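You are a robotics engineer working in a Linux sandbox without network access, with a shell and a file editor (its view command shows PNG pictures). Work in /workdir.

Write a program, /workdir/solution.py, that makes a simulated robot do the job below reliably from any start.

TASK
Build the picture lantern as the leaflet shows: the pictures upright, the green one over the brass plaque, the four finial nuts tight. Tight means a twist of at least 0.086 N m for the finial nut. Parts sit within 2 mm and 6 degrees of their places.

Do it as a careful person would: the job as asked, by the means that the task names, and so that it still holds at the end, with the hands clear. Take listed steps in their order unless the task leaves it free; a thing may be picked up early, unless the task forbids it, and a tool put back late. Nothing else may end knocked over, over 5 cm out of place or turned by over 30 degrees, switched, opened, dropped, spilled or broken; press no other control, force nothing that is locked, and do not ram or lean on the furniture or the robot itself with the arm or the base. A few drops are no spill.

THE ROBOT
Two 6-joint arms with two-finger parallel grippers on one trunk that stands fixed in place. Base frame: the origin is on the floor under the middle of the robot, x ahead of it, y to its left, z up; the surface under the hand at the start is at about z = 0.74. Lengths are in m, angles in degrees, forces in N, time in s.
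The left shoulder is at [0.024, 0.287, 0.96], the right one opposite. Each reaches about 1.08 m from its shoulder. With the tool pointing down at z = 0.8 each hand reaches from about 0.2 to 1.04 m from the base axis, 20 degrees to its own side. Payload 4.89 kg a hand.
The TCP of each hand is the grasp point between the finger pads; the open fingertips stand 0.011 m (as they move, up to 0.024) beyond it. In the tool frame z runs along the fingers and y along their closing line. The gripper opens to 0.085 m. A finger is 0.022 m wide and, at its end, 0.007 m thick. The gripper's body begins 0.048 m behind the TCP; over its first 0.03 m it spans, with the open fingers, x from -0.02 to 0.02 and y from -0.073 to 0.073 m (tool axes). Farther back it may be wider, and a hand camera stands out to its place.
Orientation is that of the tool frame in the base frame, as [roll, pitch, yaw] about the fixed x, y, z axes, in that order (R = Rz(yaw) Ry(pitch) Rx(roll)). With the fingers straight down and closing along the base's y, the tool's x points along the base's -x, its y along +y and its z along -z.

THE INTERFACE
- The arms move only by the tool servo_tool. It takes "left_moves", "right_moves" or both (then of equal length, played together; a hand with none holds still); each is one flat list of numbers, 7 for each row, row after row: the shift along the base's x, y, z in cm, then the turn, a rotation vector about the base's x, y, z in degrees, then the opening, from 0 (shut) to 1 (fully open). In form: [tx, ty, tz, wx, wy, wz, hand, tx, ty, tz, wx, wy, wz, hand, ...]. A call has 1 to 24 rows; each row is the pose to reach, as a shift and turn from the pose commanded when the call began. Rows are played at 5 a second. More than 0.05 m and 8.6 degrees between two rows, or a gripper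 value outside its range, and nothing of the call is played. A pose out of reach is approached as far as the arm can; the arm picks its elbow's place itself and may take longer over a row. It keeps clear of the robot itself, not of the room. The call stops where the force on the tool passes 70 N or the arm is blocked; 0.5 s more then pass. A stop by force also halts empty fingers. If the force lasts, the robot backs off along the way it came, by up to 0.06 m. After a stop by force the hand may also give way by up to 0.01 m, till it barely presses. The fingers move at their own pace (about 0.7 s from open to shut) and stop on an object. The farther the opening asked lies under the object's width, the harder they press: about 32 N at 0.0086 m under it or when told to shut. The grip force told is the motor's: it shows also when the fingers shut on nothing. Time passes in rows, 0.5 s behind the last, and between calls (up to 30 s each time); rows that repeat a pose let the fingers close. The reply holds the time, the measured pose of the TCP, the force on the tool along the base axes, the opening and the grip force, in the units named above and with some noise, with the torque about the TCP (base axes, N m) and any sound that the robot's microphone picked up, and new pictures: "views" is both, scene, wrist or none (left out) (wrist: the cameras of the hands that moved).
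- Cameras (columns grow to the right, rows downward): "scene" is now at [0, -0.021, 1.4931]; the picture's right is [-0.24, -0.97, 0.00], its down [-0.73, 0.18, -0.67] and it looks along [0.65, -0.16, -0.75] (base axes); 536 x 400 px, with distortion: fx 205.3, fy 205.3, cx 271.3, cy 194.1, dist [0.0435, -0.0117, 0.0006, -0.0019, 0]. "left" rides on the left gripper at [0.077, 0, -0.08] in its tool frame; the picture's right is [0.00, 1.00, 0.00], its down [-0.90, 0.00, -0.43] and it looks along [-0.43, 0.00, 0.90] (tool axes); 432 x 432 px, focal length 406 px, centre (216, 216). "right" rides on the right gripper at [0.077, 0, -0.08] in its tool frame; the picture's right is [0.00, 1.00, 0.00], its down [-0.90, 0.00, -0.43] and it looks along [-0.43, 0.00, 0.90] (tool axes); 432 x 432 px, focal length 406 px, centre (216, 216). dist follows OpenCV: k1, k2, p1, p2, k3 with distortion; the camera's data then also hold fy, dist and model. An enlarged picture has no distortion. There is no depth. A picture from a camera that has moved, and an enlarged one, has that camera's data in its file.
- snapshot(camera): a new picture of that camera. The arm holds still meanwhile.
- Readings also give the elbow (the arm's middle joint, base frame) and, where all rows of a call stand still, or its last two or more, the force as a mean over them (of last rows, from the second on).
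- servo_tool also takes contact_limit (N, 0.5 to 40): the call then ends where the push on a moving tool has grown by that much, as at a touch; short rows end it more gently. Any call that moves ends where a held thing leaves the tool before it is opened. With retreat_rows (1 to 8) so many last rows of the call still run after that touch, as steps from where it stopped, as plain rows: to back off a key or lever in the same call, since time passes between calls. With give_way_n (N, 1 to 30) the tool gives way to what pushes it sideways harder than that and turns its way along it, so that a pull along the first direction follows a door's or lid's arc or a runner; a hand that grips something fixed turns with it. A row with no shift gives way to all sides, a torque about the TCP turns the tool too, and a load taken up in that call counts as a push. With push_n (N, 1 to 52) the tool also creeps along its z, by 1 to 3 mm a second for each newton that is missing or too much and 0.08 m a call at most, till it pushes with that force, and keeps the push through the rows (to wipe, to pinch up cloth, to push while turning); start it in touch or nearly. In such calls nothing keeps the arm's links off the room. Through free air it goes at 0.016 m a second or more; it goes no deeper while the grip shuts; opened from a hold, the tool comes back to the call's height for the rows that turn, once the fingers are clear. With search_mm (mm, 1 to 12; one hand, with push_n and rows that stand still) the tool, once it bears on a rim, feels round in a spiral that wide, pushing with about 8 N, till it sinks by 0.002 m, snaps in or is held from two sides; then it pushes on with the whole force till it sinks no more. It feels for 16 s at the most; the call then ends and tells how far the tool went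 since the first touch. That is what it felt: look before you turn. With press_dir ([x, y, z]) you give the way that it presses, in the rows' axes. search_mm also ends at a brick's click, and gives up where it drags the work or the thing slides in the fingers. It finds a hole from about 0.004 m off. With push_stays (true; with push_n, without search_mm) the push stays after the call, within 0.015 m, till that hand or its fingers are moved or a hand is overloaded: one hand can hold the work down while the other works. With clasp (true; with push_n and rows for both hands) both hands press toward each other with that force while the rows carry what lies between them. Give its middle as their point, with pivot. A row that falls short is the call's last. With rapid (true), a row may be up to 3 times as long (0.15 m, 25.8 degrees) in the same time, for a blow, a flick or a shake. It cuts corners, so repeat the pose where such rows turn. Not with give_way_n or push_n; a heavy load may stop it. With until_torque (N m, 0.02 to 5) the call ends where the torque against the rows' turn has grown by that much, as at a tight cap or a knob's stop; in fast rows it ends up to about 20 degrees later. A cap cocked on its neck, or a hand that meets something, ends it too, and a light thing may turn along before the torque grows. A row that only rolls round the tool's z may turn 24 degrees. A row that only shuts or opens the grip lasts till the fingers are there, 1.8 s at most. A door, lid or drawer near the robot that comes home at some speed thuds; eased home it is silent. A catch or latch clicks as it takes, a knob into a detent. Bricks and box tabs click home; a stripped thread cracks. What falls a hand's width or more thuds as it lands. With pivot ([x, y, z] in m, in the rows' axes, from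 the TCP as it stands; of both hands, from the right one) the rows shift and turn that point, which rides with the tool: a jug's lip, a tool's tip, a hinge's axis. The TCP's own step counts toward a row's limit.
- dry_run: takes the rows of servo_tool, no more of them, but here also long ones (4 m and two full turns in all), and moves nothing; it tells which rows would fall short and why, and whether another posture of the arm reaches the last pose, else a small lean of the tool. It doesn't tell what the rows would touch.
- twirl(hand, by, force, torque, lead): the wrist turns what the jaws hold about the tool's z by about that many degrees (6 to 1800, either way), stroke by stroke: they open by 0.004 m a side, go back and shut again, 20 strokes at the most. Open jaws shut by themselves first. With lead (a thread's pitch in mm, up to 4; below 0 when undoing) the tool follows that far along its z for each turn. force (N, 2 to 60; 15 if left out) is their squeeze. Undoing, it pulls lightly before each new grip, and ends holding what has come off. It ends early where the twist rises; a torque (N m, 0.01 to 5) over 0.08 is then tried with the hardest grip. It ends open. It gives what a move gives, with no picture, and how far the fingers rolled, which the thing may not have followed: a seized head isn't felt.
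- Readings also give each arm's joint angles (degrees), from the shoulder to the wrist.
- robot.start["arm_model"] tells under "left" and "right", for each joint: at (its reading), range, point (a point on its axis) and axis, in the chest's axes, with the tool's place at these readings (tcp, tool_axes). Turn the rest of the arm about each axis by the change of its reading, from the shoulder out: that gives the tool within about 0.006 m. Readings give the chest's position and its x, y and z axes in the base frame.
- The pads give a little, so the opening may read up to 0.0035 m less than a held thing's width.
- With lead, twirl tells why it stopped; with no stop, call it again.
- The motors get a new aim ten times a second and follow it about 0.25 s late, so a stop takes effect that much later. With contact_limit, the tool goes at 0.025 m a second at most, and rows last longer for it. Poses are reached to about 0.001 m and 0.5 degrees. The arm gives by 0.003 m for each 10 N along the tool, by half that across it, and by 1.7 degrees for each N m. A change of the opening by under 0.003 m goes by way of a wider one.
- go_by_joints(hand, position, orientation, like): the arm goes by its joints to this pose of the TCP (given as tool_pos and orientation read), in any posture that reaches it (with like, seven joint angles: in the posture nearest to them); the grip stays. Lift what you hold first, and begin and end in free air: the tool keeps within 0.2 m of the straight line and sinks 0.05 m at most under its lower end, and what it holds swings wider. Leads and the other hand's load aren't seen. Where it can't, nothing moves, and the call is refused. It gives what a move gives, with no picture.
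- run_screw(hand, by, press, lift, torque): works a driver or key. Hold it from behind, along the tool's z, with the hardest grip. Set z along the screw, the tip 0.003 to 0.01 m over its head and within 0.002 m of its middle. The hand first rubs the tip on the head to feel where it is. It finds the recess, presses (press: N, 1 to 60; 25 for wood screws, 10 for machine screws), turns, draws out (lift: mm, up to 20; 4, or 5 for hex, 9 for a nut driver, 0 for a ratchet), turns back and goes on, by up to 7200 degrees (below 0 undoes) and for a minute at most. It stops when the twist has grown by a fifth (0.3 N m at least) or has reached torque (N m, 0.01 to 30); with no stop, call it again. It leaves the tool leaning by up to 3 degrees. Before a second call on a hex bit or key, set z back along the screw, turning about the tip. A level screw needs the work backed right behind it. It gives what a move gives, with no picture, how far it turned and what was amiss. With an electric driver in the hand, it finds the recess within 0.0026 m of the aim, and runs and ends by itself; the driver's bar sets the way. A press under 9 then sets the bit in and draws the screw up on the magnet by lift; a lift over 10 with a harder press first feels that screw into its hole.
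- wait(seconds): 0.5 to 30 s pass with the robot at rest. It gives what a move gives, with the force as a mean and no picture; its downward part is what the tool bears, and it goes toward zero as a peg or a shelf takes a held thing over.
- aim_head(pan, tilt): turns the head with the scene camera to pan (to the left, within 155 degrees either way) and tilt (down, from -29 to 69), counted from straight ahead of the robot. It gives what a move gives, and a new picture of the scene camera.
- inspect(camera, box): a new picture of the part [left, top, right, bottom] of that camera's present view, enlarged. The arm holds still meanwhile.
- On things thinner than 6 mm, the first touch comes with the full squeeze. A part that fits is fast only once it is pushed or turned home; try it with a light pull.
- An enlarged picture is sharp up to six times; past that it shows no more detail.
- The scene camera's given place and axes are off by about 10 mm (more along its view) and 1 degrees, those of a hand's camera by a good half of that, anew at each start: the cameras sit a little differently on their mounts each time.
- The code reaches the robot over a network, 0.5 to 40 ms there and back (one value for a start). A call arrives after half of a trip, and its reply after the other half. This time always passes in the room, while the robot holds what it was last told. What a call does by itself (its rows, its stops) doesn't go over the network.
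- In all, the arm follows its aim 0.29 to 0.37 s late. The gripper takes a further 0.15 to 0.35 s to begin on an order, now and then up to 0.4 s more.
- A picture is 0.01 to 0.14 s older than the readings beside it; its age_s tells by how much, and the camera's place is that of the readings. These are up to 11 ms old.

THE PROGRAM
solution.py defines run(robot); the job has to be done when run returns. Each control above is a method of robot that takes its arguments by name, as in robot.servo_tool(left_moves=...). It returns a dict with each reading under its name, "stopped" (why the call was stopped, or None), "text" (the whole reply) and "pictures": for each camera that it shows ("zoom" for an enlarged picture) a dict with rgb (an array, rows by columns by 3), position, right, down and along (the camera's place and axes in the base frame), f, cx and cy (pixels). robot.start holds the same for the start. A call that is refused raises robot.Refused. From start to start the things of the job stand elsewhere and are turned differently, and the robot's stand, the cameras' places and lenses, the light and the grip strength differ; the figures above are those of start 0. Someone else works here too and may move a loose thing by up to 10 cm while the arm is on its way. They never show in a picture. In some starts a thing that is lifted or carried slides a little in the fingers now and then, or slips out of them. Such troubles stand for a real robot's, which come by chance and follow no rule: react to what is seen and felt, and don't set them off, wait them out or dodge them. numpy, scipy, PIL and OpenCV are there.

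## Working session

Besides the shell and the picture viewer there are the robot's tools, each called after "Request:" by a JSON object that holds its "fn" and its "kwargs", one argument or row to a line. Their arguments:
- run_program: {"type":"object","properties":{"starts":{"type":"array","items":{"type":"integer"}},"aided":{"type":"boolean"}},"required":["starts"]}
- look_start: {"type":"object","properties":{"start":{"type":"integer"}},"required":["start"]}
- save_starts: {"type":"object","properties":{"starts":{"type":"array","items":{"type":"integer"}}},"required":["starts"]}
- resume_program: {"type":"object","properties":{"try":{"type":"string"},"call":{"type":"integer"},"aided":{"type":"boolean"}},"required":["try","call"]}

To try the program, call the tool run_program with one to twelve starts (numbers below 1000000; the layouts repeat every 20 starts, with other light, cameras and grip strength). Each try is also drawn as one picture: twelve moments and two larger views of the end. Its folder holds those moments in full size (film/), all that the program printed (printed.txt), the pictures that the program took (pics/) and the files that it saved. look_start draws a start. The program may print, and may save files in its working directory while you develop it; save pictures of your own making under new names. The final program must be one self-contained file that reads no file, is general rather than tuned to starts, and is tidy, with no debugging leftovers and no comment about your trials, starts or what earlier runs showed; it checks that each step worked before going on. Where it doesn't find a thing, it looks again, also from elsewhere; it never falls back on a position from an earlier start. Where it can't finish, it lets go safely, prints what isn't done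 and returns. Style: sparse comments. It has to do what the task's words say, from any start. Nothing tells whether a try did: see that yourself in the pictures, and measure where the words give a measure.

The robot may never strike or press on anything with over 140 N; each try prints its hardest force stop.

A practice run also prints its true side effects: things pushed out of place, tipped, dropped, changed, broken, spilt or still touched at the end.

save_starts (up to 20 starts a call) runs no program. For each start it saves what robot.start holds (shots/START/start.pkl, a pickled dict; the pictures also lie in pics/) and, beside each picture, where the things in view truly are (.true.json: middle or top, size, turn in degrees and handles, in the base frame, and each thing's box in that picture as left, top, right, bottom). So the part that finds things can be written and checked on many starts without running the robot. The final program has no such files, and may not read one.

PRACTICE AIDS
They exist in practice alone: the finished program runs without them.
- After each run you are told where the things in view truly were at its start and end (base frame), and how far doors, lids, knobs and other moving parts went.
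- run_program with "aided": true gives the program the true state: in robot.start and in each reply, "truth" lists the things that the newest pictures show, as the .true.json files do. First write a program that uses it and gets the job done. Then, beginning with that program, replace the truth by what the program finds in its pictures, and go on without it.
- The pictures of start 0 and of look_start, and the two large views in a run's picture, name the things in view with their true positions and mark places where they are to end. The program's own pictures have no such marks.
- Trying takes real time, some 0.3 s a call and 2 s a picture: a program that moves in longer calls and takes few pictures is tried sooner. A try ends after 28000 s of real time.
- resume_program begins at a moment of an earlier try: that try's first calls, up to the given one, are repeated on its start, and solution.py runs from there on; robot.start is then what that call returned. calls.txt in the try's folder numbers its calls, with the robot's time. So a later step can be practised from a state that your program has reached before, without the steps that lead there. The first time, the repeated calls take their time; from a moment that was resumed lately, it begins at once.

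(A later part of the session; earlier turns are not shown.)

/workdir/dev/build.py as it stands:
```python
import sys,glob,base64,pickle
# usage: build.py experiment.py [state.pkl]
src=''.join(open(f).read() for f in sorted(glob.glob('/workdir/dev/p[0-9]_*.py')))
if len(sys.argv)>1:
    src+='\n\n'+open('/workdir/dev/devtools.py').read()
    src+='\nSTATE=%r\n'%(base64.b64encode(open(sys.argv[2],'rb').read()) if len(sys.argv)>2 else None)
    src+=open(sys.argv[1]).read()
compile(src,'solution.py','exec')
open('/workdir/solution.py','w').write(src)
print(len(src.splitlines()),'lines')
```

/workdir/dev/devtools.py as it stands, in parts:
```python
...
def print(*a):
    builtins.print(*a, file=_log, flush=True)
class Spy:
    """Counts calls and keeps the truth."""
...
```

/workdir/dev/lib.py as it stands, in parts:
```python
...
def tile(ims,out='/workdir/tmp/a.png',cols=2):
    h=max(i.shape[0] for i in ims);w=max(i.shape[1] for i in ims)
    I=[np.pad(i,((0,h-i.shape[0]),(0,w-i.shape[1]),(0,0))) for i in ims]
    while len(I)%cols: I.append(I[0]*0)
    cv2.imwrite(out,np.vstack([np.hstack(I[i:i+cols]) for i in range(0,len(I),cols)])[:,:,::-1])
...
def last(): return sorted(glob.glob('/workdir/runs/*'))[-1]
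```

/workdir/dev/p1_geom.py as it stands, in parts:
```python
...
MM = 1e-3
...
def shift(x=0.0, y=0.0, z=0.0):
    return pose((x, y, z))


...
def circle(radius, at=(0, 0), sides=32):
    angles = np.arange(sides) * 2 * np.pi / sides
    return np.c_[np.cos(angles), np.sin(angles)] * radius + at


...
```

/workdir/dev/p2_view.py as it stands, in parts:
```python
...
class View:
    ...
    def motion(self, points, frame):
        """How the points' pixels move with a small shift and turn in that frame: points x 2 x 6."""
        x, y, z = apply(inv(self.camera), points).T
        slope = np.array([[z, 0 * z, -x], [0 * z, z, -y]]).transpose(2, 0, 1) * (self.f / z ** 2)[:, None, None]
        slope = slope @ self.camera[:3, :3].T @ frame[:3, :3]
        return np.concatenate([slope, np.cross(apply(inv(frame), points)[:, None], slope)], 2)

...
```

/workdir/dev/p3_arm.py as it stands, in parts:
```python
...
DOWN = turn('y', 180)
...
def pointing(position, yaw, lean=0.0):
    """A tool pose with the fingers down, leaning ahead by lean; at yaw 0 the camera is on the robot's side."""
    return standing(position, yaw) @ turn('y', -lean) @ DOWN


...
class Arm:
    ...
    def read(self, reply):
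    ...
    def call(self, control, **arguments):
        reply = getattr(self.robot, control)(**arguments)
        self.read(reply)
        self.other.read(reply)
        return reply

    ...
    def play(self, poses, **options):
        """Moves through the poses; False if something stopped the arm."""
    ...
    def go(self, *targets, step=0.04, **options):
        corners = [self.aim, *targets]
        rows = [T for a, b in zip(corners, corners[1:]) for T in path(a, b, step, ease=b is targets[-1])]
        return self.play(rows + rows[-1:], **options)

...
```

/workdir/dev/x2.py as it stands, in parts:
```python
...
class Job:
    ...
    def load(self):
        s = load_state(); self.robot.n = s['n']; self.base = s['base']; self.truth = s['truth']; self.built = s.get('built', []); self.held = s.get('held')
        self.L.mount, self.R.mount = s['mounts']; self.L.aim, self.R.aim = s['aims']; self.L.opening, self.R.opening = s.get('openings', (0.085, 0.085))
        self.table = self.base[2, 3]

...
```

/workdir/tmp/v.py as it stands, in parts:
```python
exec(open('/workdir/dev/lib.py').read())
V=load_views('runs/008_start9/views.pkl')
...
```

```bash
cd /workdir; cat runs/006_start9/steps.txt 2>/dev/null| cut -c1-110 | head -150; echo ......; cat runs/007_start9/steps.txt | cut -c1-110 | head -90
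```

```text
## zero
abs [ 597.3 -201.7  968.4]
cmd [0.0 0.0 0.0 0.0 0.0 0.0] got [0.0 0.0 0.0] [0.0 0.0 0.0] 3.5
cmd [0.0 0.0 0.0 0.0 0.0 0.0] got [0.0 0.0 0.0] [0.0 0.0 0.0] 4.5
cmd [0.0 0.0 0.0 0.0 0.0 0.0] got [0.0 0.0 0.0] [0.0 0.0 0.0] 5.5
cmd [0.0 0.0 0.0 0.0 0.0 0.0] got [0.0 0.0 0.0] [0.0 0.0 0.0] 6.6
cmd [0.0 0.0 0.0 0.0 0.0 0.0] got [0.0 0.0 0.0] [0.0 0.0 0.0] 7.6
cmd [0.0 0.0 0.0 0.0 0.0 0.0] got [0.0 0.0 0.0] [0.0 0.0 0.0] 8.7
cmd [0.0 0.0 0.0 0.0 0.0 0.0] got [0.0 0.0 0.0] [0.0 0.0 0.0] 9.7
cmd [0.0 0.0 0.0 0.0 0.0 0.0] got [0.0 0.0 0.0] [0.0 0.0 0.0] 10.7
cmd [0.0 0.0 0.0 0.0 0.0 0.0] got [0.0 0.0 0.0] [0.0 0.0 0.0] 11.8
cmd [0.0 0.0 0.0 0.0 0.0 0.0] got [0.0 0.0 0.0] [0.0 0.0 0.0] 12.8
cmd [0.0 0.0 0.0 0.0 0.0 0.0] got [0.0 0.0 0.0] [0.0 0.0 0.0] 13.8
cmd [0.0 0.0 0.0 0.0 0.0 0.0] got [0.0 0.0 0.0] [0.0 0.0 0.0] 14.9
## x.2
abs [ 597.3 -201.7  968.4]
cmd [0.2 0.0 0.0 0.0 0.0 0.0] got [0.8 1.4 0.9] [0.0 0.0 0.0] 15.9
cmd [0.4 0.0 0.0 0.0 0.0 0.0] got [2.0 1.1 1.0] [0.0 0.0 0.0] 16.9
cmd [0.6 0.0 0.0 0.0 0.0 0.0] got [2.0 1.2 1.0] [0.0 0.0 0.0] 18.0
cmd [0.8 0.0 0.0 0.0 0.0 0.0] got [2.9 1.3 0.9] [0.0 0.0 0.0] 19.0
cmd [1.0 0.0 0.0 0.0 0.0 0.0] got [3.0 1.4 2.0] [0.0 0.0 0.0] 20.1
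cmd [1.2 0.0 0.0 0.0 0.0 0.0] got [4.0 1.3 2.0] [0.0 0.0 0.0] 21.1
cmd [1.4 0.0 0.0 0.0 0.0 0.0] got [4.0 1.4 2.0] [0.0 0.0 0.0] 22.1
cmd [1.6 0.0 0.0 0.0 0.0 0.0] got [4.1 1.4 2.0] [0.0 0.0 0.0] 23.2
cmd [1.8 0.0 0.0 0.0 0.0 0.0] got [4.1 1.4 2.0] [0.0 0.0 0.0] 24.2
cmd [2.0 0.0 0.0 0.0 0.0 0.0] got [4.0 1.4 2.0] [0.0 0.0 0.0] 25.2
cmd [2.2 0.0 0.0 0.0 0.0 0.0] got [4.9 1.4 2.1] [0.0 0.0 0.0] 26.3
cmd [2.4 0.0 0.0 0.0 0.0 0.0] got [4.9 1.4 2.1] [0.0 0.0 0.0] 27.3
cmd [2.6 0.0 0.0 0.0 0.0 0.0] got [4.9 1.4 2.1] [0.0 0.0 0.0] 28.3
cmd [2.8 0.0 0.0 0.0 0.0 0.0] got [6.0 1.6 2.0] [0.0 0.0 0.0] 29.4
cmd [3.0 0.0 0.0 0.0 0.0 0.0] got [6.0 1.6 2.1] [0.0 0.0 0.0] 30.4
cmd [3.2 0.0 0.0 0.0 0.0 0.0] got [6.0 1.6 2.0] [0.0 0.0 0.0] 31.4
## y.7
abs [ 603.3 -200.1  970.4]
cmd [0.0 0.7 0.0 0.0 0.0 0.0] got [0.0 0.0 0.1] [0.0 0.0 0.0] 32.5
cmd [0.0 1.4 0.0 0.0 0.0 0.0] got [-0.1  0.8 -1.0] [0.0 0.0 0.0] 33.5
cmd [0.0 2.1 0.0 0.0 0.0 0.0] got [ 1.0  1.9 -0.7] [0.0 0.0 0.0] 34.5
cmd [0.0 2.8 0.0 0.0 0.0 0.0] got [ 0.7  2.7 -0.9] [0.0 0.0 0.0] 35.6
cmd [0.0 3.5 0.0 0.0 0.0 0.0] got [ 0.7  2.7 -0.8] [0.0 0.0 0.0] 36.6
cmd [0.0 4.2 0.0 0.0 0.0 0.0] got [ 0.6  5.0 -1.0] [0.0 0.0 0.0] 37.7
cmd [0.0 4.9 0.0 0.0 0.0 0.0] got [ 0.7  5.0 -1.0] [0.0 0.0 0.0] 38.7
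cmd [0.0 5.6 0.0 0.0 0.0 0.0] got [ 0.7  5.0 -1.0] [0.0 0.0 0.0] 39.7
cmd [0.0 6.3 0.0 0.0 0.0 0.0] got [ 0.3  7.1 -1.1] [0.0 0.0 0.0] 40.8
cmd [0.0 7.0 0.0 0.0 0.0 0.0] got [ 0.3  7.1 -1.1] [0.0 0.0 0.0] 41.8
## x1
abs [ 603.6 -193.0  969.3]
cmd [1.0 0.0 0.0 0.0 0.0 0.0] got [ 1.3 -0.2  0.2] [0.0 0.0 0.0] 42.8
cmd [2.0 0.0 0.0 0.0 0.0 0.0] got [2.3 0.1 0.3] [0.0 0.0 0.0] 43.9
cmd [3.0 0.0 0.0 0.0 0.0 0.0] got [3.4 0.2 0.9] [0.0 0.0 0.0] 44.9
cmd [4.0 0.0 0.0 0.0 0.0 0.0] got [ 3.3 -0.8  1.1] [0.0 0.0 0.0] 46.0
cmd [5.0 0.0 0.0 0.0 0.0 0.0] got [4.3 0.3 1.0] [0.0 0.0 0.0] 47.0
cmd [6.0 0.0 0.0 0.0 0.0 0.0] got [5.1 0.4 1.2] [0.0 0.0 0.0] 48.0
cmd [5.0 0.0 0.0 0.0 0.0 0.0] got [4.4 0.4 1.1] [0.0 0.0 0.0] 49.1
cmd [4.0 0.0 0.0 0.0 0.0 0.0] got [3.3 0.4 0.8] [0.0 0.0 0.0] 50.1
cmd [3.0 0.0 0.0 0.0 0.0 0.0] got [2.3 0.2 0.1] [0.0 0.0 0.0] 51.1
cmd [2.0 0.0 0.0 0.0 0.0 0.0] got [1.3 0.0 0.1] [0.0 0.0 0.0] 52.2
cmd [1.0 0.0 0.0 0.0 0.0 0.0] got [0.4 0.2 0.0] [0.0 0.0 0.0] 53.2
cmd [0.0 0.0 0.0 0.0 0.0 0.0] got [-0.6  0.0  0.4] [0.0 0.0 0.0] 54.2
## z5
abs [ 603.0 -193.0  969.7]
cmd [ 0.0  0.0 -5.0  0.0  0.0  0.0] got [ 0.0  0.2 -4.3] [0.0 0.0 0.0] 55.3
cmd [  0.0   0.0 -10.0   0.0   0.0   0.0] got [ 0.0  0.1 -9.6] [0.0 0.0 0.0] 56.3
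cmd [  0.0   0.0 -15.0   0.0   0.0   0.0] got [  1.2  -1.1 -14.5] [0.0 0.0 0.0] 57.4
cmd [  0.0   0.0 -20.0   0.0   0.0   0.0] got [ -0.1   0.1 -19.7] [0.0 0.0 0.0] 58.4
cmd [  0.0   0.0 -25.0   0.0   0.0   0.0] got [ -0.3   1.0 -24.8] [0.0 0.0 0.0] 59.4
cmd [  0.0   0.0 -30.0   0.0   0.0   0.0] got [  0.0   0.0 -29.0] [0.0 0.0 0.0] 60.5
cmd [  0.0   0.0 -25.0   0.0   0.0   0.0] got [ -0.3  -0.1 -23.6] [0.0 0.0 0.0] 61.5
cmd [  0.0   0.0 -20.0   0.0   0.0   0.0] got [ -0.2   1.1 -19.4] [0.0 0.0 0.0] 62.5
cmd [  0.0   0.0 -15.0   0.0   0.0   0.0] got [ -0.1   0.0 -14.7] [0.0 0.0 0.0] 63.6
cmd [  0.0   0.0 -10.0   0.0   0.0   0.0] got [-0.3 -0.1 -9.3] [0.0 0.0 0.0] 64.6
cmd [ 0.0  0.0 -5.0  0.0  0.0  0.0] got [-0.1 -1.1 -5.4] [0.0 0.0 0.0] 65.6
cmd [0.0 0.0 0.0 0.0 0.0 0.0] got [-0.2  0.0 -0.1] [0.0 0.0 0.0] 66.7
## z30 slow
abs [ 602.8 -193.0  969.6]
cmd [  0.0   0.0 -30.0   0.0   0.0   0.0] got [  1.6  -0.5 -28.6] [0.0 0.0 0.0] 69.5
cmd [0.0 0.0 0.0 0.0 0.0 0.0] got [1.5 0.2 0.2] [0.0 0.0 0.0] 72.3
cmd [  0.0   0.0 -30.0   0.0   0.0   0.0] got [  0.6   0.3 -29.2] [0.0 0.0 0.0] 75.2
cmd [0.0 0.0 0.0 0.0 0.0 0.0] got [ 0.7 -0.7 -0.3] [0.0 0.0 0.0] 78.0
cmd [  0.0   0.0 -30.0   0.0   0.0   0.0] got [  0.8   0.3 -30.1] [0.0 0.0 0.0] 80.8
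cmd [0.0 0.0 0.0 0.0 0.0 0.0] got [-0.3  0.1 -0.2] [0.0 0.0 0.0] 83.7
cmd [  0.0   0.0 -30.0   0.0   0.0   0.0] got [  0.8   0.4 -30.1] [0.0 0.0 0.0] 86.5
cmd [0.0 0.0 0.0 0.0 0.0 0.0] got [0.2 0.2 0.1] [0.0 0.0 0.0] 89.4
## z30 contact
abs [ 603.0 -192.8  969.7]
cmd [  0.0   0.0 -30.0   0.0   0.0   0.0] got [  0.3   0.5 -28.3] [0.0 0.0 0.0] 91.4
cmd [0.0 0.0 0.0 0.0 0.0 0.0] got [-0.1  0.4  1.3] [0.0 0.0 0.0] 93.4
cmd [  0.0   0.0 -30.0   0.0   0.0   0.0] got [ -0.6   0.1 -31.5] [0.0 0.0 0.0] 95.5
cmd [0.0 0.0 0.0 0.0 0.0 0.0] got [-0.1  0.2 -0.9] [0.0 0.0 0.0] 97.5
cmd [  0.0   0.0 -30.0   0.0   0.0   0.0] got [  0.1   1.3 -29.2] [0.0 0.0 0.0] 99.5
cmd [0.0 0.0 0.0 0.0 0.0 0.0] got [1.1 0.2 0.8] [0.0 0.0 0.0] 101.6
cmd [  0.0   0.0 -30.0   0.0   0.0   0.0] got [ -0.3  -1.0 -28.6] [0.0 0.0 0.0] 103.6
cmd [0.0 0.0 0.0 0.0 0.0 0.0] got [-0.5  0.4  0.4] [0.0 0.0 0.0] 105.7
## x.3 contact
abs [ 602.5 -192.4  970.1]
cmd [0.3 0.0 0.0 0.0 0.0 0.0] got [ 0.9 -0.2  0.3] [0.0 0.0 0.0] 106.7
cmd [0.6 0.0 0.0 0.0 0.0 0.0] got [ 1.0 -1.1 -0.8] [0.0 0.0 0.0] 107.7
cmd [0.9 0.0 0.0 0.0 0.0 0.0] got [ 1.7 -0.4  0.0] [0.0 0.0 0.0] 108.8
cmd [1.2 0.0 0.0 0.0 0.0 0.0] got [ 1.7 -0.4 -0.1] [0.0 0.0 0.0] 109.8
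cmd [1.5 0.0 0.0 0.0 0.0 0.0] got [ 2.0 -0.2 -0.9] [0.0 0.0 0.0] 110.8
cmd [1.8 0.0 0.0 0.0 0.0 0.0] got [ 2.8 -0.3  0.1] [0.0 0.0 0.0] 111.9
cmd [2.1 0.0 0.0 0.0 0.0 0.0] got [ 2.8 -0.3  0.1] [0.0 0.0 0.0] 112.9
cmd [2.4 0.0 0.0 0.0 0.0 0.0] got [ 3.9 -0.8 -0.1] [0.0 0.0 0.0] 113.9
cmd [2.7 0.0 0.0 0.0 0.0 0.0] got [ 3.8 -0.8  0.0] [0.0 0.0 0.0] 115.0
cmd [3.0 0.0 0.0 0.0 0.0 0.0] got [ 3.8 -0.8 -0.1] [0.0 0.0 0.0] 116.0
## rot
abs [ 606.3 -193.2  970.0]
cmd [0.0 0.0 0.0 0.2 0.0 0.0] got [0.0 0.0 0.0] [0.0 0.0 0.0] 117.0
cmd [0.0 0.0 0.0 0.4 0.0 0.0] got [ 0.0 -0.1  0.1] [ 0.5 -0.0 -0.0] 118.1
cmd [0.0 0.0 0.0 0.6 0.0 0.0] got [0.1 1.0 0.4] [ 0.5 -0.0 -0.0] 119.1
cmd [0.0 0.0 0.0 0.8 0.0 0.0] got [0.1 0.9 0.4] [ 0.5 -0.0 -0.0] 120.2
cmd [0.0 0.0 0.0 1.0 0.0 0.0] got [0.1 0.8 0.5] [ 1.0  0.0 -0.0] 121.2
cmd [0.0 0.0 0.0 1.2 0.0 0.0] got [0.1 0.8 0.4] [ 1.0  0.0 -0.0] 122.2
cmd [0.0 0.0 0.0 1.4 0.0 0.0] got [0.1 0.7 0.5] [ 1.5  0.1 -0.0] 123.3
cmd [0.0 0.0 0.0 1.6 0.0 0.0] got [0.1 0.7 0.4] [ 1.5  0.1 -0.0] 124.3
cmd [0.0 0.0 0.0 1.6 0.0 0.4] got [0.1 0.8 0.4] [1.5 0.1 0.5] 125.3
cmd [0.0 0.0 0.0 1.6 0.0 0.8] got [0.1 0.7 0.4] [1.5 0.1 0.5] 126.4
cmd [0.0 0.0 0.0 1.6 0.0 1.2] got [0.1 0.8 0.4] [1.5 0.1 1.0] 127.4
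cmd [0.0 0.0 0.0 1.6 0.0 1.6] got [ 0.0 -0.3  0.2] [1.5 0.1 1.5] 128.4
cmd [0.0 0.0 0.0 1.6 0.0 2.0] got [0.3 0.7 0.2] [1.5 0.1 2.0] 129.5
cmd [0.0 0.0 0.0 1.6 0.0 2.4] got [0.3 0.6 0.3] [1.5 0.1 2.5] 130.5
......
## settle
[0.0 0.0 0.0] got [0.0 0.0 0.0] 1.1
[0.0 0.0 0.0] got [0.0 0.0 0.0] 2.1
[0.0 0.0 0.0] got [0.0 0.0 0.0] 3.2
[0.0 0.0 0.0] got [0.0 0.0 0.0] 4.2
[0.0 0.0 0.0] got [0.0 0.0 0.0] 5.2
[0.0 0.0 0.0] got [0.0 0.0 0.0] 6.3
[0.0 0.0 0.0] got [0.0 0.0 0.0] 7.3
[0.0 0.0 0.0] got [0.0 0.0 0.0] 8.3
, tilt: [3.5, 50.5]
## push1
[0.0 0.0 0.0] got [ 0.0  0.0 -1.1] 0.9
[0.0 0.0 0.0] got [ 0.0  0.0 -1.1] 1.7
[0.0 0.0 0.0] got [-0.2  0.0 -2.1] 2.5
[0.0 0.0 0.0] got [-0.1  0.0 -3.3] 3.4
[0.0 0.0 0.0] got [-0.1  0.1 -4.1] 4.2
[0.0 0.0 0.0] got [-0.1  0.1 -4.1] 5.1
[0.0 0.0 0.0] got [ 0.0  0.2 -5.2] 5.9
[0.0 0.0 0.0] got [-0.1 -1.1 -6.3] 6.7
, tilt: [3.5, 50.5]
## up
[ 0.0  0.0 40.0] got [ 1.0  0.8 39.7] 1.3
, tilt: [3.5, 50.5]
## settle
[0.0 0.0 0.0] got [ 0.0  0.0 -0.2] 1.0
[0.0 0.0 0.0] got [ 0.0  0.0 -0.2] 2.0
[0.0 0.0 0.0] got [ 0.0  0.0 -0.1] 3.1
[0.0 0.0 0.0] got [ 0.0  0.0 -0.1] 4.1
[0.0 0.0 0.0] got [ 0.0  0.0 -0.1] 5.1
[0.0 0.0 0.0] got [ 0.0  0.0 -0.1] 6.2
[0.0 0.0 0.0] got [ 0.0  0.0 -0.1] 7.2
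[0.0 0.0 0.0] got [ 0.0  0.0 -0.1] 8.3
[0.0 0.0 0.0] got [ 0.0  0.0 -0.1] 9.3
[0.0 0.0 0.0] got [ 0.0  0.0 -0.1] 10.3
[0.0 0.0 0.0] got [ 0.0  0.0 -0.1] 11.4
[0.0 0.0 0.0] got [ 0.0  0.0 -0.1] 12.4
[0.0 0.0 0.0] got [ 0.0  0.0 -0.1] 13.4
[0.0 0.0 0.0] got [ 0.0  0.0 -0.1] 14.5
[0.0 0.0 0.0] got [ 0.0  0.0 -0.1] 15.5
[0.0 0.0 0.0] got [ 0.0  0.0 -0.1] 16.5
, tilt: [3.5, 50.5]
## push3
[0.0 0.0 0.0] got [ 0.0  0.0 -3.5] 1.3
[0.0 0.0 0.0] got [-0.9  0.0 -7.4] 2.5
[0.0 0.0 0.0] got [ -0.5   0.1 -10.5] 3.8
, tilt: [3.5, 50.5]
## up
[ 0.0  0.0 40.0] got [ 1.0 -0.6 40.4] 1.2
, tilt: [3.5, 50.5]
## many tiny
[0.0 0.0 0.1] got [-0.1 -0.1  1.0] 2.4
[0.0 0.0 0.0] got [-1.0 -0.1 -0.1] 4.9
[0.0 0.0 0.1] got [-1.0 -0.1 -0.1] 7.3
[0.0 0.0 0.0] got [-1.0 -0.1 -0.1] 9.7
[0.0 0.0 0.1] got [-1.0 -0.1 -0.1] 12.2
[0.0 0.0 0.0] got [-1.0 -0.1 -0.1] 14.6
[0.0 0.0 0.1] got [-1.0 -0.1 -0.1] 17.0
[0.0 0.0 0.0] got [-1.0 -0.1 -0.1] 19.5
, tilt: [3.5, 50.5]
## z2
[ 0.0  0.0 -2.0] got [-0.2  0.0 -3.1] 0.8
[ 0.0  0.0 -4.0] got [-0.2  0.0 -5.2] 1.6
[ 0.0  0.0 -6.0] got [ 0.0  1.2 -7.5] 2.5
[ 0.0  0.0 -8.0] got [-0.1  0.3 -8.9] 3.3
[  0.0   0.0 -10.0] got [ -0.1   0.2 -11.6] 4.2
[  0.0   0.0 -12.0] got [ -0.1   0.3 -12.2] 5.0
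[  0.0   0.0 -14.0] got [  0.1   0.4 -14.8] 5.8
[  0.0   0.0 -16.0] got [  0.1  -0.9 -16.7] 6.7
[  0.0   0.0 -18.0] got [ -0.1   0.1 -17.7] 7.5
[  0.0   0.0 -20.0] got [  0.0   0.3 -20.7] 8.3
[  0.0   0.0 -22.0] got [  0.0   0.4 -22.9] 9.2
[  0.0   0.0 -24.0] got [  0.0   0.2 -24.5] 10.0
, tilt: [3.5, 50.5]
## pushdir
[0.0 0.0 0.0] got [-0.2  0.1  0.9] 0.8
[0.0 0.0 0.0] got [-0.1  0.1  0.9] 1.7
[0.0 0.0 0.0] got [-0.2  0.2  2.0] 2.5
, tilt: [3.5, 50.5]
## giveway
[ 0.0  0.0 -3.0] got [ 0.2 -0.1 -2.3] 0.8
[ 0.0  0.0 -6.0] got [ 0.0 -0.1 -6.1] 1.7
[ 0.0  0.0 -9.0] got [ 0.1 -0.1 -8.4] 2.5
[  0.0   0.0 -12.0] got [  0.4  -0.1 -11.3] 3.4
[  0.0   0.0 -15.0] got [  0.4  -0.3 -14.3] 4.2
[  0.0   0.0 -18.0] got [  0.3  -0.2 -17.6] 5.0
, tilt: [3.5, 50.5]
```

```bash
cd /workdir; cat > tmp/x.py <<'E'
def run(robot):
    robot = Spy(robot)
    L, R = Arm(robot, 'left'), Arm(robot, 'right'); L.other, R.other = R, L
    a = R; D = []
    def rec(tag): D.append((tag, a.aim.copy(), a.tool.copy(), robot.last['right_joint angles'], robot.last['time_s']))
    def step(tag, d, n=1, **k):
        a.play([shift(*np.array(d) * MM * (i + 1) / n) @ a.aim for i in range(n)], **k); rec(tag)
    a.go(pointing((0.6, -0.2, 1.02), 0)); rec('init')
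    for i in range(30): step('z.2', (0, 0, -0.2))
    for i in range(60): step('z1', (0, 0, -1))
    for i in range(30): step('z3', (0, 0, 3 if i < 20 else -3))
    a.go(pointing((0.6, -0.2, 1.02), 35)); rec('init')
    for i in range(20): step('yaw35 z.2', (0, 0, -0.2))
    for i in range(40): step('yaw35 z1', (0, 0, -1))
    for i in range(30): step('yaw35 x.1', (0.1, 0, 0))
    rnd = np.random.default_rng(0)
    for i in range(20):
        T = pointing(np.array((0.6, -0.2, 1.0)) + rnd.uniform(-1, 1, 3) * (0.02 if i % 4 == 0 else 0.001), 35)
        try:
            a.call('go_by_joints', hand='right', position=T[:3, 3].tolist(), orientation=Rotation.from_matrix(T[:3, :3]).as_euler('xyz', degrees=True).tolist())
        except robot.Refused as e:
            print('refused', e)
        a.aim = T; rec('joints')
    for i in range(15): step('after z1', (0, 0, -1))
    pickle.dump(D, open('motion.pkl', 'wb'))
E
python3 dev/build.py tmp/x.py
```

```text
663 lines
```

Request:
{"fn": "run_program", "kwargs": {
  "starts": [9],
  "aided": true
}}

```text
start 9: the program ran to its end; ended at 210 s after 247 calls; force stops 0; side effects: none; picture: runs/012_start9/film.png
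truly, at the start (base frame, m): lantern base middle [0.551, 0.02, 0.799], turned -20.0 degrees; battery tea light middle [0.539, -0.278, 0.758], turned 65.0 degrees; diffuser tube middle [0.554, 0.218, 0.77], turned 71.0 degrees; corner post middle [0.704, -0.068, 0.792], turned -95.0 degrees; corner post middle [0.7, -0.112, 0.792], turned -95.0 degrees; corner post middle [0.696, -0.157, 0.792], turned -95.0 degrees; corner post middle [0.692, -0.202, 0.792], turned -95.0 degrees; spring panel middle [0.64, 0.293, 0.786], turned 0.0 degrees; summer panel middle [0.639, 0.397, 0.786], turned 0.0 degrees; autumn panel middle [0.641, 0.241, 0.786], turned 0.0 degrees; winter panel middle [0.64, 0.348, 0.786], turned 0.0 degrees; lantern roof middle [0.588, -0.159, 0.76], turned 96.0 degrees; finial nut middle [0.531, 0.311, 0.752], turned -46.0 degrees; finial nut middle [0.469, 0.394, 0.752], turned -50.0 degrees; finial nut middle [0.639, 0.132, 0.752], turned -125.0 degrees; finial nut middle [0.68, 0.173, 0.752], turned 130.0 degrees
truly, at the end (base frame, m): lantern base middle [0.551, 0.02, 0.799], turned -20.0 degrees; battery tea light middle [0.539, -0.278, 0.758], turned 65.0 degrees; diffuser tube middle [0.554, 0.218, 0.77], turned 71.0 degrees; corner post middle [0.704, -0.068, 0.792], turned -95.0 degrees; corner post middle [0.7, -0.112, 0.792], turned -95.0 degrees; corner post middle [0.696, -0.157, 0.792], turned -95.0 degrees; corner post middle [0.692, -0.202, 0.792], turned -95.0 degrees; spring panel middle [0.64, 0.293, 0.786], turned 0.0 degrees; summer panel middle [0.639, 0.397, 0.786], turned 0.0 degrees; autumn panel middle [0.641, 0.241, 0.786], turned 0.0 degrees; winter panel middle [0.64, 0.348, 0.786], turned 0.0 degrees; lantern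 roof middle [0.588, -0.159, 0.76], turned 96.0 degrees; finial nut middle [0.531, 0.311, 0.752], turned -46.0 degrees; finial nut middle [0.469, 0.394, 0.752], turned -50.0 degrees; finial nut middle [0.639, 0.132, 0.752], turned -125.0 degrees; finial nut middle [0.68, 0.173, 0.752], turned 130.0 degrees
```

```bash
cd /workdir; cat $(ls -d runs/* | tail -1)/log.txt | head; cat > tmp/m.py <<'E'
exec(open('/workdir/dev/lib.py').read())
D=pickle.load(open(last()+'/motion.pkl','rb'))
import itertools
W=1500; ims=[]
E=np.array([(t-a)[:3,3]*1000 for _,a,t,_,_ in D]); A=np.array([Rotation.from_matrix(t[:3,:3]@a[:3,:3].T).as_rotvec(degrees=True) for _,a,t,_,_ in D])
im=np.full((900,W,3),255,np.uint8); dx=W/len(D)
for k in range(3):
    y0=150+300*k
    for g in range(-2,3): cv2.line(im,(0,y0-g*60),(W,y0-g*60),(200,200,200) if g else (0,0,0),1)
    for i in range(len(D)):
        cv2.circle(im,(int(i*dx),int(y0-E[i,k]*60)),2,(255,0,0),-1); cv2.circle(im,(int(i*dx),int(y0-A[i,k]*60)),1,(0,0,255),-1)
        if i and D[i][0]!=D[i-1][0]: cv2.line(im,(int(i*dx)-2,0),(int(i*dx)-2,900),(0,200,0)); cv2.putText(im,D[i][0],(int(i*dx),12+12*(i%2)),0,0.45,(0,0,0))
tile([im],cols=1)
E
python3 tmp/m.py
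```

```text
(no output)
```

View /workdir/tmp/a.png

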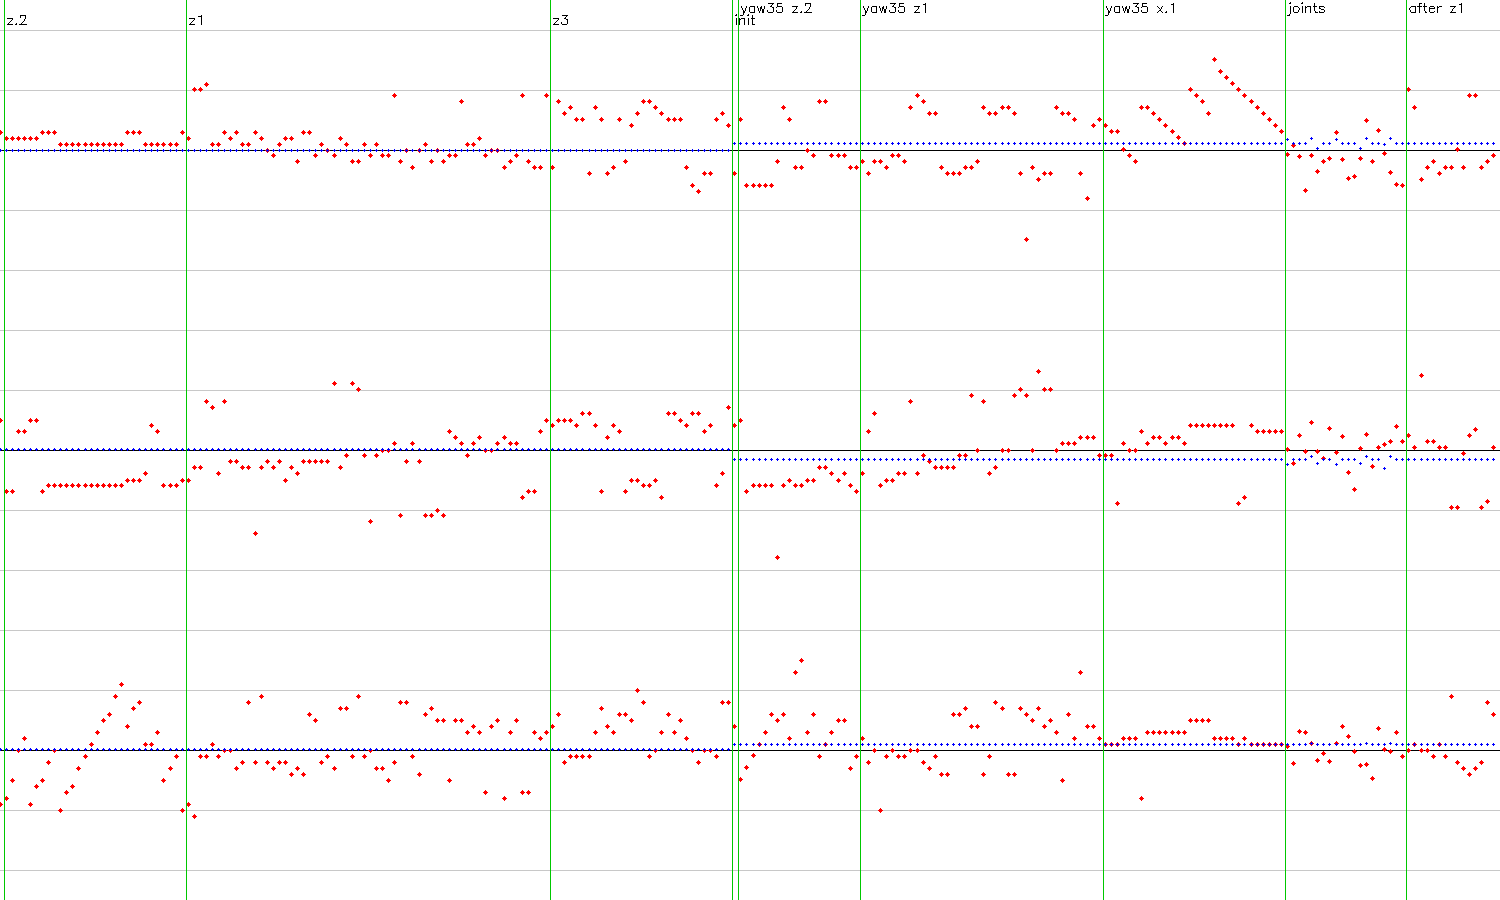

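```bash
cd /workdir; cat > tmp/x.py <<'E'
def run(robot):
    robot = Spy(robot)
    L, R = Arm(robot, 'left'), Arm(robot, 'right'); L.other, R.other = R, L
    a = R; D = []
    def rec(tag): D.append((tag, a.aim.copy(), a.tool.copy(), robot.last['right_joint angles'], robot.last['time_s']))
    def step(tag, d, n=1, **k):
        a.play([shift(*np.array(d) * MM * (i + 1) / n) @ a.aim for i in range(n)], **k); rec(tag)
    a.go(pointing((0.6, -0.2, 1.02), 20)); rec('init')
    rnd = np.random.default_rng(0)
    for i in range(30):
        T = pointing(np.array((0.6, -0.2, 1.0)) + rnd.uniform(-1, 1, 3) * 0.002, 20 + rnd.uniform(-1, 1), rnd.uniform(-1, 1))
        a.call('go_by_joints', hand='right', position=T[:3, 3].tolist(), orientation=Rotation.from_matrix(T[:3, :3]).as_euler('xyz', degrees=True).tolist(), like=robot.last['right_joint angles'])
        a.aim = T; rec('J')
        if i % 2: a.call('wait', seconds=0.6); rec('w')
        k = [{}, dict(contact_limit=8), dict(give_way_n=1)][i // 10]
        for j in range(6):
            T = shift(z=-0.002) @ a.aim
            a.play([T], **k); a.aim = T; rec('s')
    pickle.dump(D, open('motion.pkl', 'wb'))
E
python3 dev/build.py tmp/x.py
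```

```text
657 lines
```

Request:
{"fn": "run_program", "kwargs": {
  "starts": [9],
  "aided": true
}}

```text
start 9: the program ran to its end; ended at 196 s after 226 calls; force stops 0; side effects: none; picture: runs/013_start9/film.png
truly, at the start (base frame, m): lantern base middle [0.551, 0.02, 0.799], turned -20.0 degrees; battery tea light middle [0.539, -0.278, 0.758], turned 65.0 degrees; diffuser tube middle [0.554, 0.218, 0.77], turned 71.0 degrees; corner post middle [0.704, -0.068, 0.792], turned -95.0 degrees; corner post middle [0.7, -0.112, 0.792], turned -95.0 degrees; corner post middle [0.696, -0.157, 0.792], turned -95.0 degrees; corner post middle [0.692, -0.202, 0.792], turned -95.0 degrees; spring panel middle [0.64, 0.293, 0.786], turned 0.0 degrees; summer panel middle [0.639, 0.397, 0.786], turned 0.0 degrees; autumn panel middle [0.641, 0.241, 0.786], turned 0.0 degrees; winter panel middle [0.64, 0.348, 0.786], turned 0.0 degrees; lantern roof middle [0.588, -0.159, 0.76], turned 96.0 degrees; finial nut middle [0.531, 0.311, 0.752], turned -46.0 degrees; finial nut middle [0.469, 0.394, 0.752], turned -50.0 degrees; finial nut middle [0.639, 0.132, 0.752], turned -125.0 degrees; finial nut middle [0.68, 0.173, 0.752], turned 130.0 degrees
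truly, at the end (base frame, m): lantern base middle [0.551, 0.02, 0.799], turned -20.0 degrees; battery tea light middle [0.539, -0.278, 0.758], turned 65.0 degrees; diffuser tube middle [0.554, 0.218, 0.77], turned 71.0 degrees; corner post middle [0.704, -0.068, 0.792], turned -95.0 degrees; corner post middle [0.7, -0.112, 0.792], turned -95.0 degrees; corner post middle [0.696, -0.157, 0.792], turned -95.0 degrees; corner post middle [0.692, -0.202, 0.792], turned -95.0 degrees; spring panel middle [0.64, 0.293, 0.786], turned 0.0 degrees; summer panel middle [0.639, 0.397, 0.786], turned 0.0 degrees; autumn panel middle [0.641, 0.241, 0.786], turned 0.0 degrees; winter panel middle [0.64, 0.348, 0.786], turned 0.0 degrees; lantern roof middle [0.588, -0.159, 0.76], turned 96.0 degrees; finial nut middle [0.531, 0.311, 0.752], turned -46.0 degrees; finial nut middle [0.469, 0.394, 0.752], turned -50.0 degrees; finial nut middle [0.639, 0.132, 0.752], turned -125.0 degrees; finial nut middle [0.68, 0.173, 0.752], turned 130.0 degrees
```

```bash
cd /workdir; cat $(ls -d runs/* | tail -1)/log.txt | head -5; sed -i 's/if i and D\[i\]\[0\]!=D\[i-1\]\[0\]/if D[i][0]=="J"/' tmp/m.py; echo "print([round(d[4],1) for d in D[:20]])" >> tmp/m.py; python3 tmp/m.py
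```

```text
[2.2, 3.1, 4.0, 4.8, 5.7, 6.5, 7.3, 8.2, 9.1, 10.2, 11.0, 11.8, 12.7, 13.5, 14.3, 15.2, 16.1, 16.9, 17.8, 18.6]
```

View /workdir/tmp/a.png

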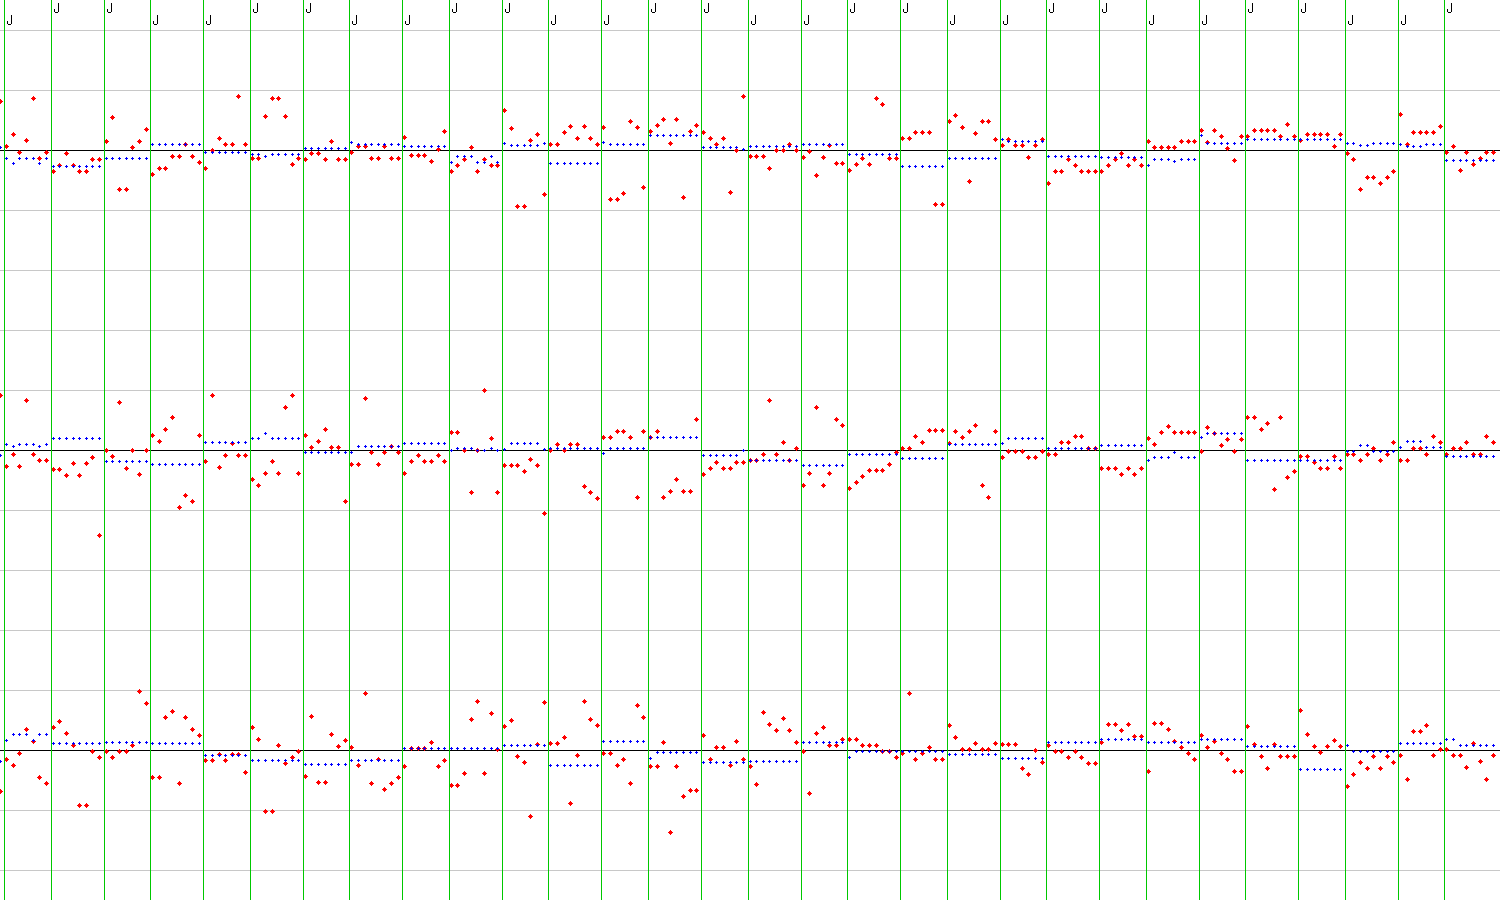

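```bash
cd /workdir; cat > tmp/m.py <<'E'
exec(open('/workdir/dev/lib.py').read())
D=pickle.load(open(last()+'/motion.pkl','rb'))
for tag,a,t,j,_ in D:
    if tag=='J': print(tag,a[:3,3]*1000,t[:3,3]*1000,Rotation.from_matrix(a[:3,:3]@DOWN[:3,:3]).as_euler('xyz',degrees=True).round(2),Rotation.from_matrix(t[:3,:3]@DOWN[:3,:3]).as_euler('xyz',degrees=True).round(2),j)
for tag,a,t,j,_ in D[-30:]:
    print(tag,a[:3,3]*1000,t[:3,3]*1000,j)
E
python3 tmp/m.py
```

```text
J [ 600.548 -200.921  998.164] [ 600.6 -201.2  998. ] [ 0.   -0.63 19.03] [-0.1 -0.5 19.2] [8.8, 13.2, 0.0, 96.9, 110.6, 90.0, -10.5]
J [ 601.651 -199.573 1000.918] [ 601.3 -199.9 1001.3] [ 0.   -0.87 20.09] [-0.2 -0.6 20.2] [8.9, 13.2, 0.0, 96.4, 110.3, 90.1, -11.3]
J [ 601.263 -201.989 1001.43 ] [ 601.4 -202.  1001.4] [ 0.   -0.46 19.07] [-0.2 -0.6 19.2] [8.7, 13.1, 0.0, 96.5, 110.2, 90.1, -10.5]
J [ 598.703 -198.547 1000.166] [ 598.3 -198.3  999.7] [-0.    0.15 19.6 ] [ 0.  -0.1 19.7] [9.1, 13.2, 0.0, 96.5, 109.8, 90.0, -10.6]
J [ 598.113 -201.503 1000.682] [ 597.8 -201.7 1000.5] [-0.   -0.23 20.29] [ 0.  -0.1 20.2] [8.7, 13.0, 0.0, 96.7, 109.7, 90.0, -11.5]
J [ 599.535 -198.011 1001.923] [ 599.4 -198.5 1002.3] [-0.   -0.3  20.37] [ 0.  -0.1 20.2] [9.1, 13.2, 0.0, 96.1, 109.4, 90.0, -11.1]
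J [ 600.754 -200.444  998.54 ] [ 600.6 -200.2  998.1] [ 0.   -0.05 20.44] [ 0.  -0.1 20.2] [8.8, 13.5, 0.0, 96.4, 109.9, 90.0, -11.4]
J [ 599.241 -200.057 1001.558] [ 599.2 -200.3 1001.6] [ 0.    0.28 20.87] [ 0.1  0.2 20.7] [8.8, 13.3, 0.0, 96.0, 109.0, 90.0, -11.8]
J [ 600.286 -200.713 1000.377] [ 600.5 -201.1 1000.1] [ 0.    0.22 19.68] [ 0.1  0.3 19.7] [8.7, 13.5, 0.0, 96.0, 109.1, 89.9, -10.9]
J [ 601.561 -201.091 1000.493] [ 601.2 -200.8  999.9] [-0.   -0.67 19.17] [-0.2 -0.6 19.2] [8.8, 13.2, 0.0, 96.6, 110.5, 90.0, -10.4]
J [ 601.148 -201.043 1001.506] [ 601.8 -201.3 1001.9] [ 0.    0.33 19.12] [ 0.1  0.3 19.2] [8.7, 13.5, 0.0, 95.6, 108.8, 89.9, -10.5]
J [ 598.601 -200.199 1001.185] [ 598.7 -200.2 1001.3] [ 0.    0.9  19.46] [-0.2  1.  19.2] [9.0, 13.6, 0.0, 95.5, 108.2, 90.4, -10.1]
J [ 599.618 -201.206  998.363] [ 600.  -201.   998.3] [ 0.    0.4  20.16] [ 0.1  0.3 20.3] [8.8, 13.5, 0.0, 96.2, 109.3, 89.9, -11.6]
J [ 600.688 -201.202 1001.768] [ 601.  -201.  1001.5] [ 0.    0.79 19.73] [ 0.3  0.9 19.6] [8.7, 13.8, 0.0, 95.2, 108.1, 89.9, -10.9]
J [ 600.516 -198.291  999.762] [ 600.8 -198.7 1000. ] [ 0.    0.   20.91] [-0.  -0.1 20.7] [9.0, 13.5, 0.0, 96.1, 109.7, 90.0, -11.7]
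J [ 599.701 -199.519 1001.98 ] [ 599.6 -199.7 1001.7] [ 0.    0.08 20.9 ] [-0.  -0.1 20.7] [8.9, 13.2, 0.0, 96.2, 109.5, 90.0, -11.8]
J [ 601.031 -200.01  1000.117] [ 600.9 -200.6 1000.1] [ 0.    0.17 20.57] [-0.  -0.1 20.7] [8.8, 13.4, 0.0, 96.2, 109.7, 90.0, -11.9]
J [ 600.938 -199.155 1001.728] [ 600.6 -199.8 1001.9] [ 0.   -0.46 19.23] [-0.1 -0.5 19.1] [8.9, 13.1, 0.0, 96.4, 110.1, 90.0, -10.2]
J [ 601.71  -198.128  998.059] [ 601.9 -198.1  998. ] [ 0.   -0.96 20.73] [-0.3 -1.  20.7] [9.1, 13.3, 0.0, 96.9, 111.2, 90.1, -11.6]
J [ 601.829 -201.405 1001.891] [ 602.3 -201.3 1002.3] [-0.   -0.64 20.78] [-0.1 -0.5 20.7] [8.7, 13.2, 0.0, 96.2, 110.0, 90.0, -11.9]
J [ 599.92  -201.071 1001.208] [ 600.  -201.2 1001.3] [-0.    0.47 20.85] [ 0.2  0.5 20.7] [8.7, 13.5, 0.0, 95.7, 108.7, 89.9, -11.9]
J [ 600.156 -200.229 1001.724] [ 599.6 -200.3 1001.8] [ 0.   -0.46 19.08] [-0.1 -0.4 19.2] [8.9, 13.1, 0.0, 96.5, 109.9, 90.0, -10.3]
J [ 600.457 -201.887 1000.877] [ 600.1 -202.2 1001. ] [ 0.   -0.52 19.03] [-0.1 -0.4 19.2] [8.6, 13.0, 0.0, 96.6, 110.0, 90.0, -10.5]
J [ 600.051 -198.284  998.264] [ 600.2 -198.1  997.9] [ 0.    0.87 20.68] [-0.3  0.8 20.8] [9.3, 14.0, 0.0, 95.6, 108.8, 90.4, -11.6]
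J [ 599.377 -200.279 1001.864] [ 599.7 -200.3 1002.1] [ 0.    0.48 20.12] [ 0.3  0.6 20.3] [8.8, 13.5, 0.0, 95.5, 108.4, 89.9, -11.5]
J [ 598.967 -198.448  998.903] [ 599.2 -197.9  999.3] [ 0.    0.42 19.25] [ 0.1  0.2 19.3] [9.1, 13.5, 0.0, 96.1, 109.4, 90.0, -10.2]
J [ 600.344 -199.784 1001.239] [ 600.5 -199.9 1001.9] [ 0.    0.42 20.12] [ 0.1  0.2 19.8] [8.8, 13.4, 0.0, 95.8, 109.1, 89.9, -11.0]
J [ 599.652 -198.728 1000.506] [ 599.6 -198.8  999.9] [ 0.    0.26 20.92] [ 0.1  0.2 21. ] [9.0, 13.4, 0.0, 96.1, 109.3, 90.0, -12.0]
J [ 600.21  -199.624 1001.393] [ 600.8 -199.8 1001.3] [ 0.    0.19 19.29] [ 0.1  0.2 19.4] [8.9, 13.5, 0.0, 95.8, 109.1, 89.9, -10.5]
J [ 601.64  -201.828 1001.291] [ 601.6 -201.9 1001.3] [-0.   -0.66 19.83] [-0.2 -0.7 20. ] [8.7, 13.1, 0.0, 96.6, 110.4, 90.0, -11.3]
J [ 600.344 -199.784 1001.239] [ 600.5 -199.9 1001.9] [8.8, 13.4, 0.0, 95.8, 109.1, 89.9, -11.0]
s [ 600.344 -199.784  999.239] [ 600.6 -199.9  999.5] [8.8, 13.6, 0.0, 96.0, 109.3, 89.9, -11.0]
s [ 600.344 -199.784  997.239] [ 600.6 -200.   997.3] [8.8, 13.6, 0.0, 96.2, 109.6, 89.9, -11.0]
s [ 600.344 -199.784  995.239] [ 600.6 -200.1  995.2] [8.8, 13.7, 0.0, 96.4, 109.9, 89.9, -11.0]
s [ 600.344 -199.784  993.239] [ 600.6 -200.1  993.3] [8.8, 13.8, 0.0, 96.6, 110.2, 89.9, -11.0]
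s [ 600.344 -199.784  991.239] [ 600.4 -199.9  991.4] [8.8, 13.9, 0.0, 96.8, 110.5, 89.9, -11.0]
s [ 600.344 -199.784  989.239] [ 600.6 -200.1  989.3] [8.8, 14.0, 0.0, 97.0, 110.8, 89.9, -11.0]
J [ 599.652 -198.728 1000.506] [ 599.6 -198.8  999.9] [9.0, 13.4, 0.0, 96.1, 109.3, 90.0, -12.0]
w [ 599.652 -198.728 1000.506] [ 599.5 -198.8 1000.1] [9.0, 13.4, 0.0, 96.0, 109.2, 89.9, -12.0]
s [ 599.652 -198.728  998.506] [ 599.  -198.9  998.3] [9.0, 13.5, 0.0, 96.2, 109.5, 89.9, -12.0]
s [ 599.652 -198.728  996.506] [ 599.2 -198.8  996.2] [9.0, 13.6, 0.0, 96.4, 109.8, 89.9, -12.0]
s [ 599.652 -198.728  994.506] [ 599.2 -198.7  994.4] [9.0, 13.7, 0.0, 96.6, 110.0, 89.9, -12.0]
s [ 599.652 -198.728  992.506] [ 599.1 -198.9  992.2] [9.0, 13.8, 0.0, 96.8, 110.4, 89.9, -12.0]
s [ 599.652 -198.728  990.506] [ 599.2 -198.8  990.4] [9.0, 13.9, 0.0, 97.0, 110.6, 89.9, -12.0]
s [ 599.652 -198.728  988.506] [ 599.3 -198.6  988.3] [9.0, 14.0, 0.0, 97.2, 110.9, 89.9, -12.0]
J [ 600.21  -199.624 1001.393] [ 600.8 -199.8 1001.3] [8.9, 13.5, 0.0, 95.8, 109.1, 89.9, -10.5]
s [ 600.21  -199.624  999.393] [ 600.3 -199.8  998.9] [8.9, 13.6, 0.0, 96.0, 109.3, 89.9, -10.6]
s [ 600.21  -199.624  997.393] [ 600.5 -199.6  997.7] [8.9, 13.7, 0.0, 96.1, 109.5, 89.9, -10.6]
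s [ 600.21  -199.624  995.393] [ 600.5 -199.6  995.7] [8.9, 13.8, 0.0, 96.3, 109.8, 89.9, -10.6]
s [ 600.21  -199.624  993.393] [ 600.5 -199.7  993.8] [8.9, 13.9, 0.0, 96.5, 110.1, 89.9, -10.6]
s [ 600.21  -199.624  991.393] [ 600.5 -199.4  991.3] [8.9, 14.0, 0.0, 96.7, 110.4, 89.9, -10.6]
s [ 600.21  -199.624  989.393] [ 600.6 -199.5  989.4] [8.9, 14.1, 0.0, 96.9, 110.7, 89.9, -10.6]
J [ 601.64  -201.828 1001.291] [ 601.6 -201.9 1001.3] [8.7, 13.1, 0.0, 96.6, 110.4, 90.0, -11.3]
w [ 601.64  -201.828 1001.291] [ 601.7 -201.8 1001.2] [8.7, 13.1, 0.0, 96.6, 110.4, 90.0, -11.2]
s [ 601.64  -201.828  999.291] [ 601.3 -201.8  999.2] [8.7, 13.2, 0.0, 96.8, 110.7, 90.0, -11.2]
s [ 601.64  -201.828  997.291] [ 601.6 -201.7  997. ] [8.7, 13.3, 0.0, 97.0, 111.0, 90.0, -11.2]
s [ 601.64  -201.828  995.291] [ 601.4 -201.9  995.4] [8.7, 13.4, 0.0, 97.2, 111.2, 90.0, -11.2]
s [ 601.64  -201.828  993.291] [ 601.5 -201.9  993.1] [8.7, 13.5, 0.0, 97.4, 111.6, 90.0, -11.2]
s [ 601.64  -201.828  991.291] [ 601.6 -201.6  990.8] [8.7, 13.6, 0.0, 97.6, 111.9, 90.0, -11.2]
s [ 601.64  -201.828  989.291] [ 601.6 -201.7  989.2] [8.7, 13.7, 0.0, 97.7, 112.1, 90.0, -11.2]
```

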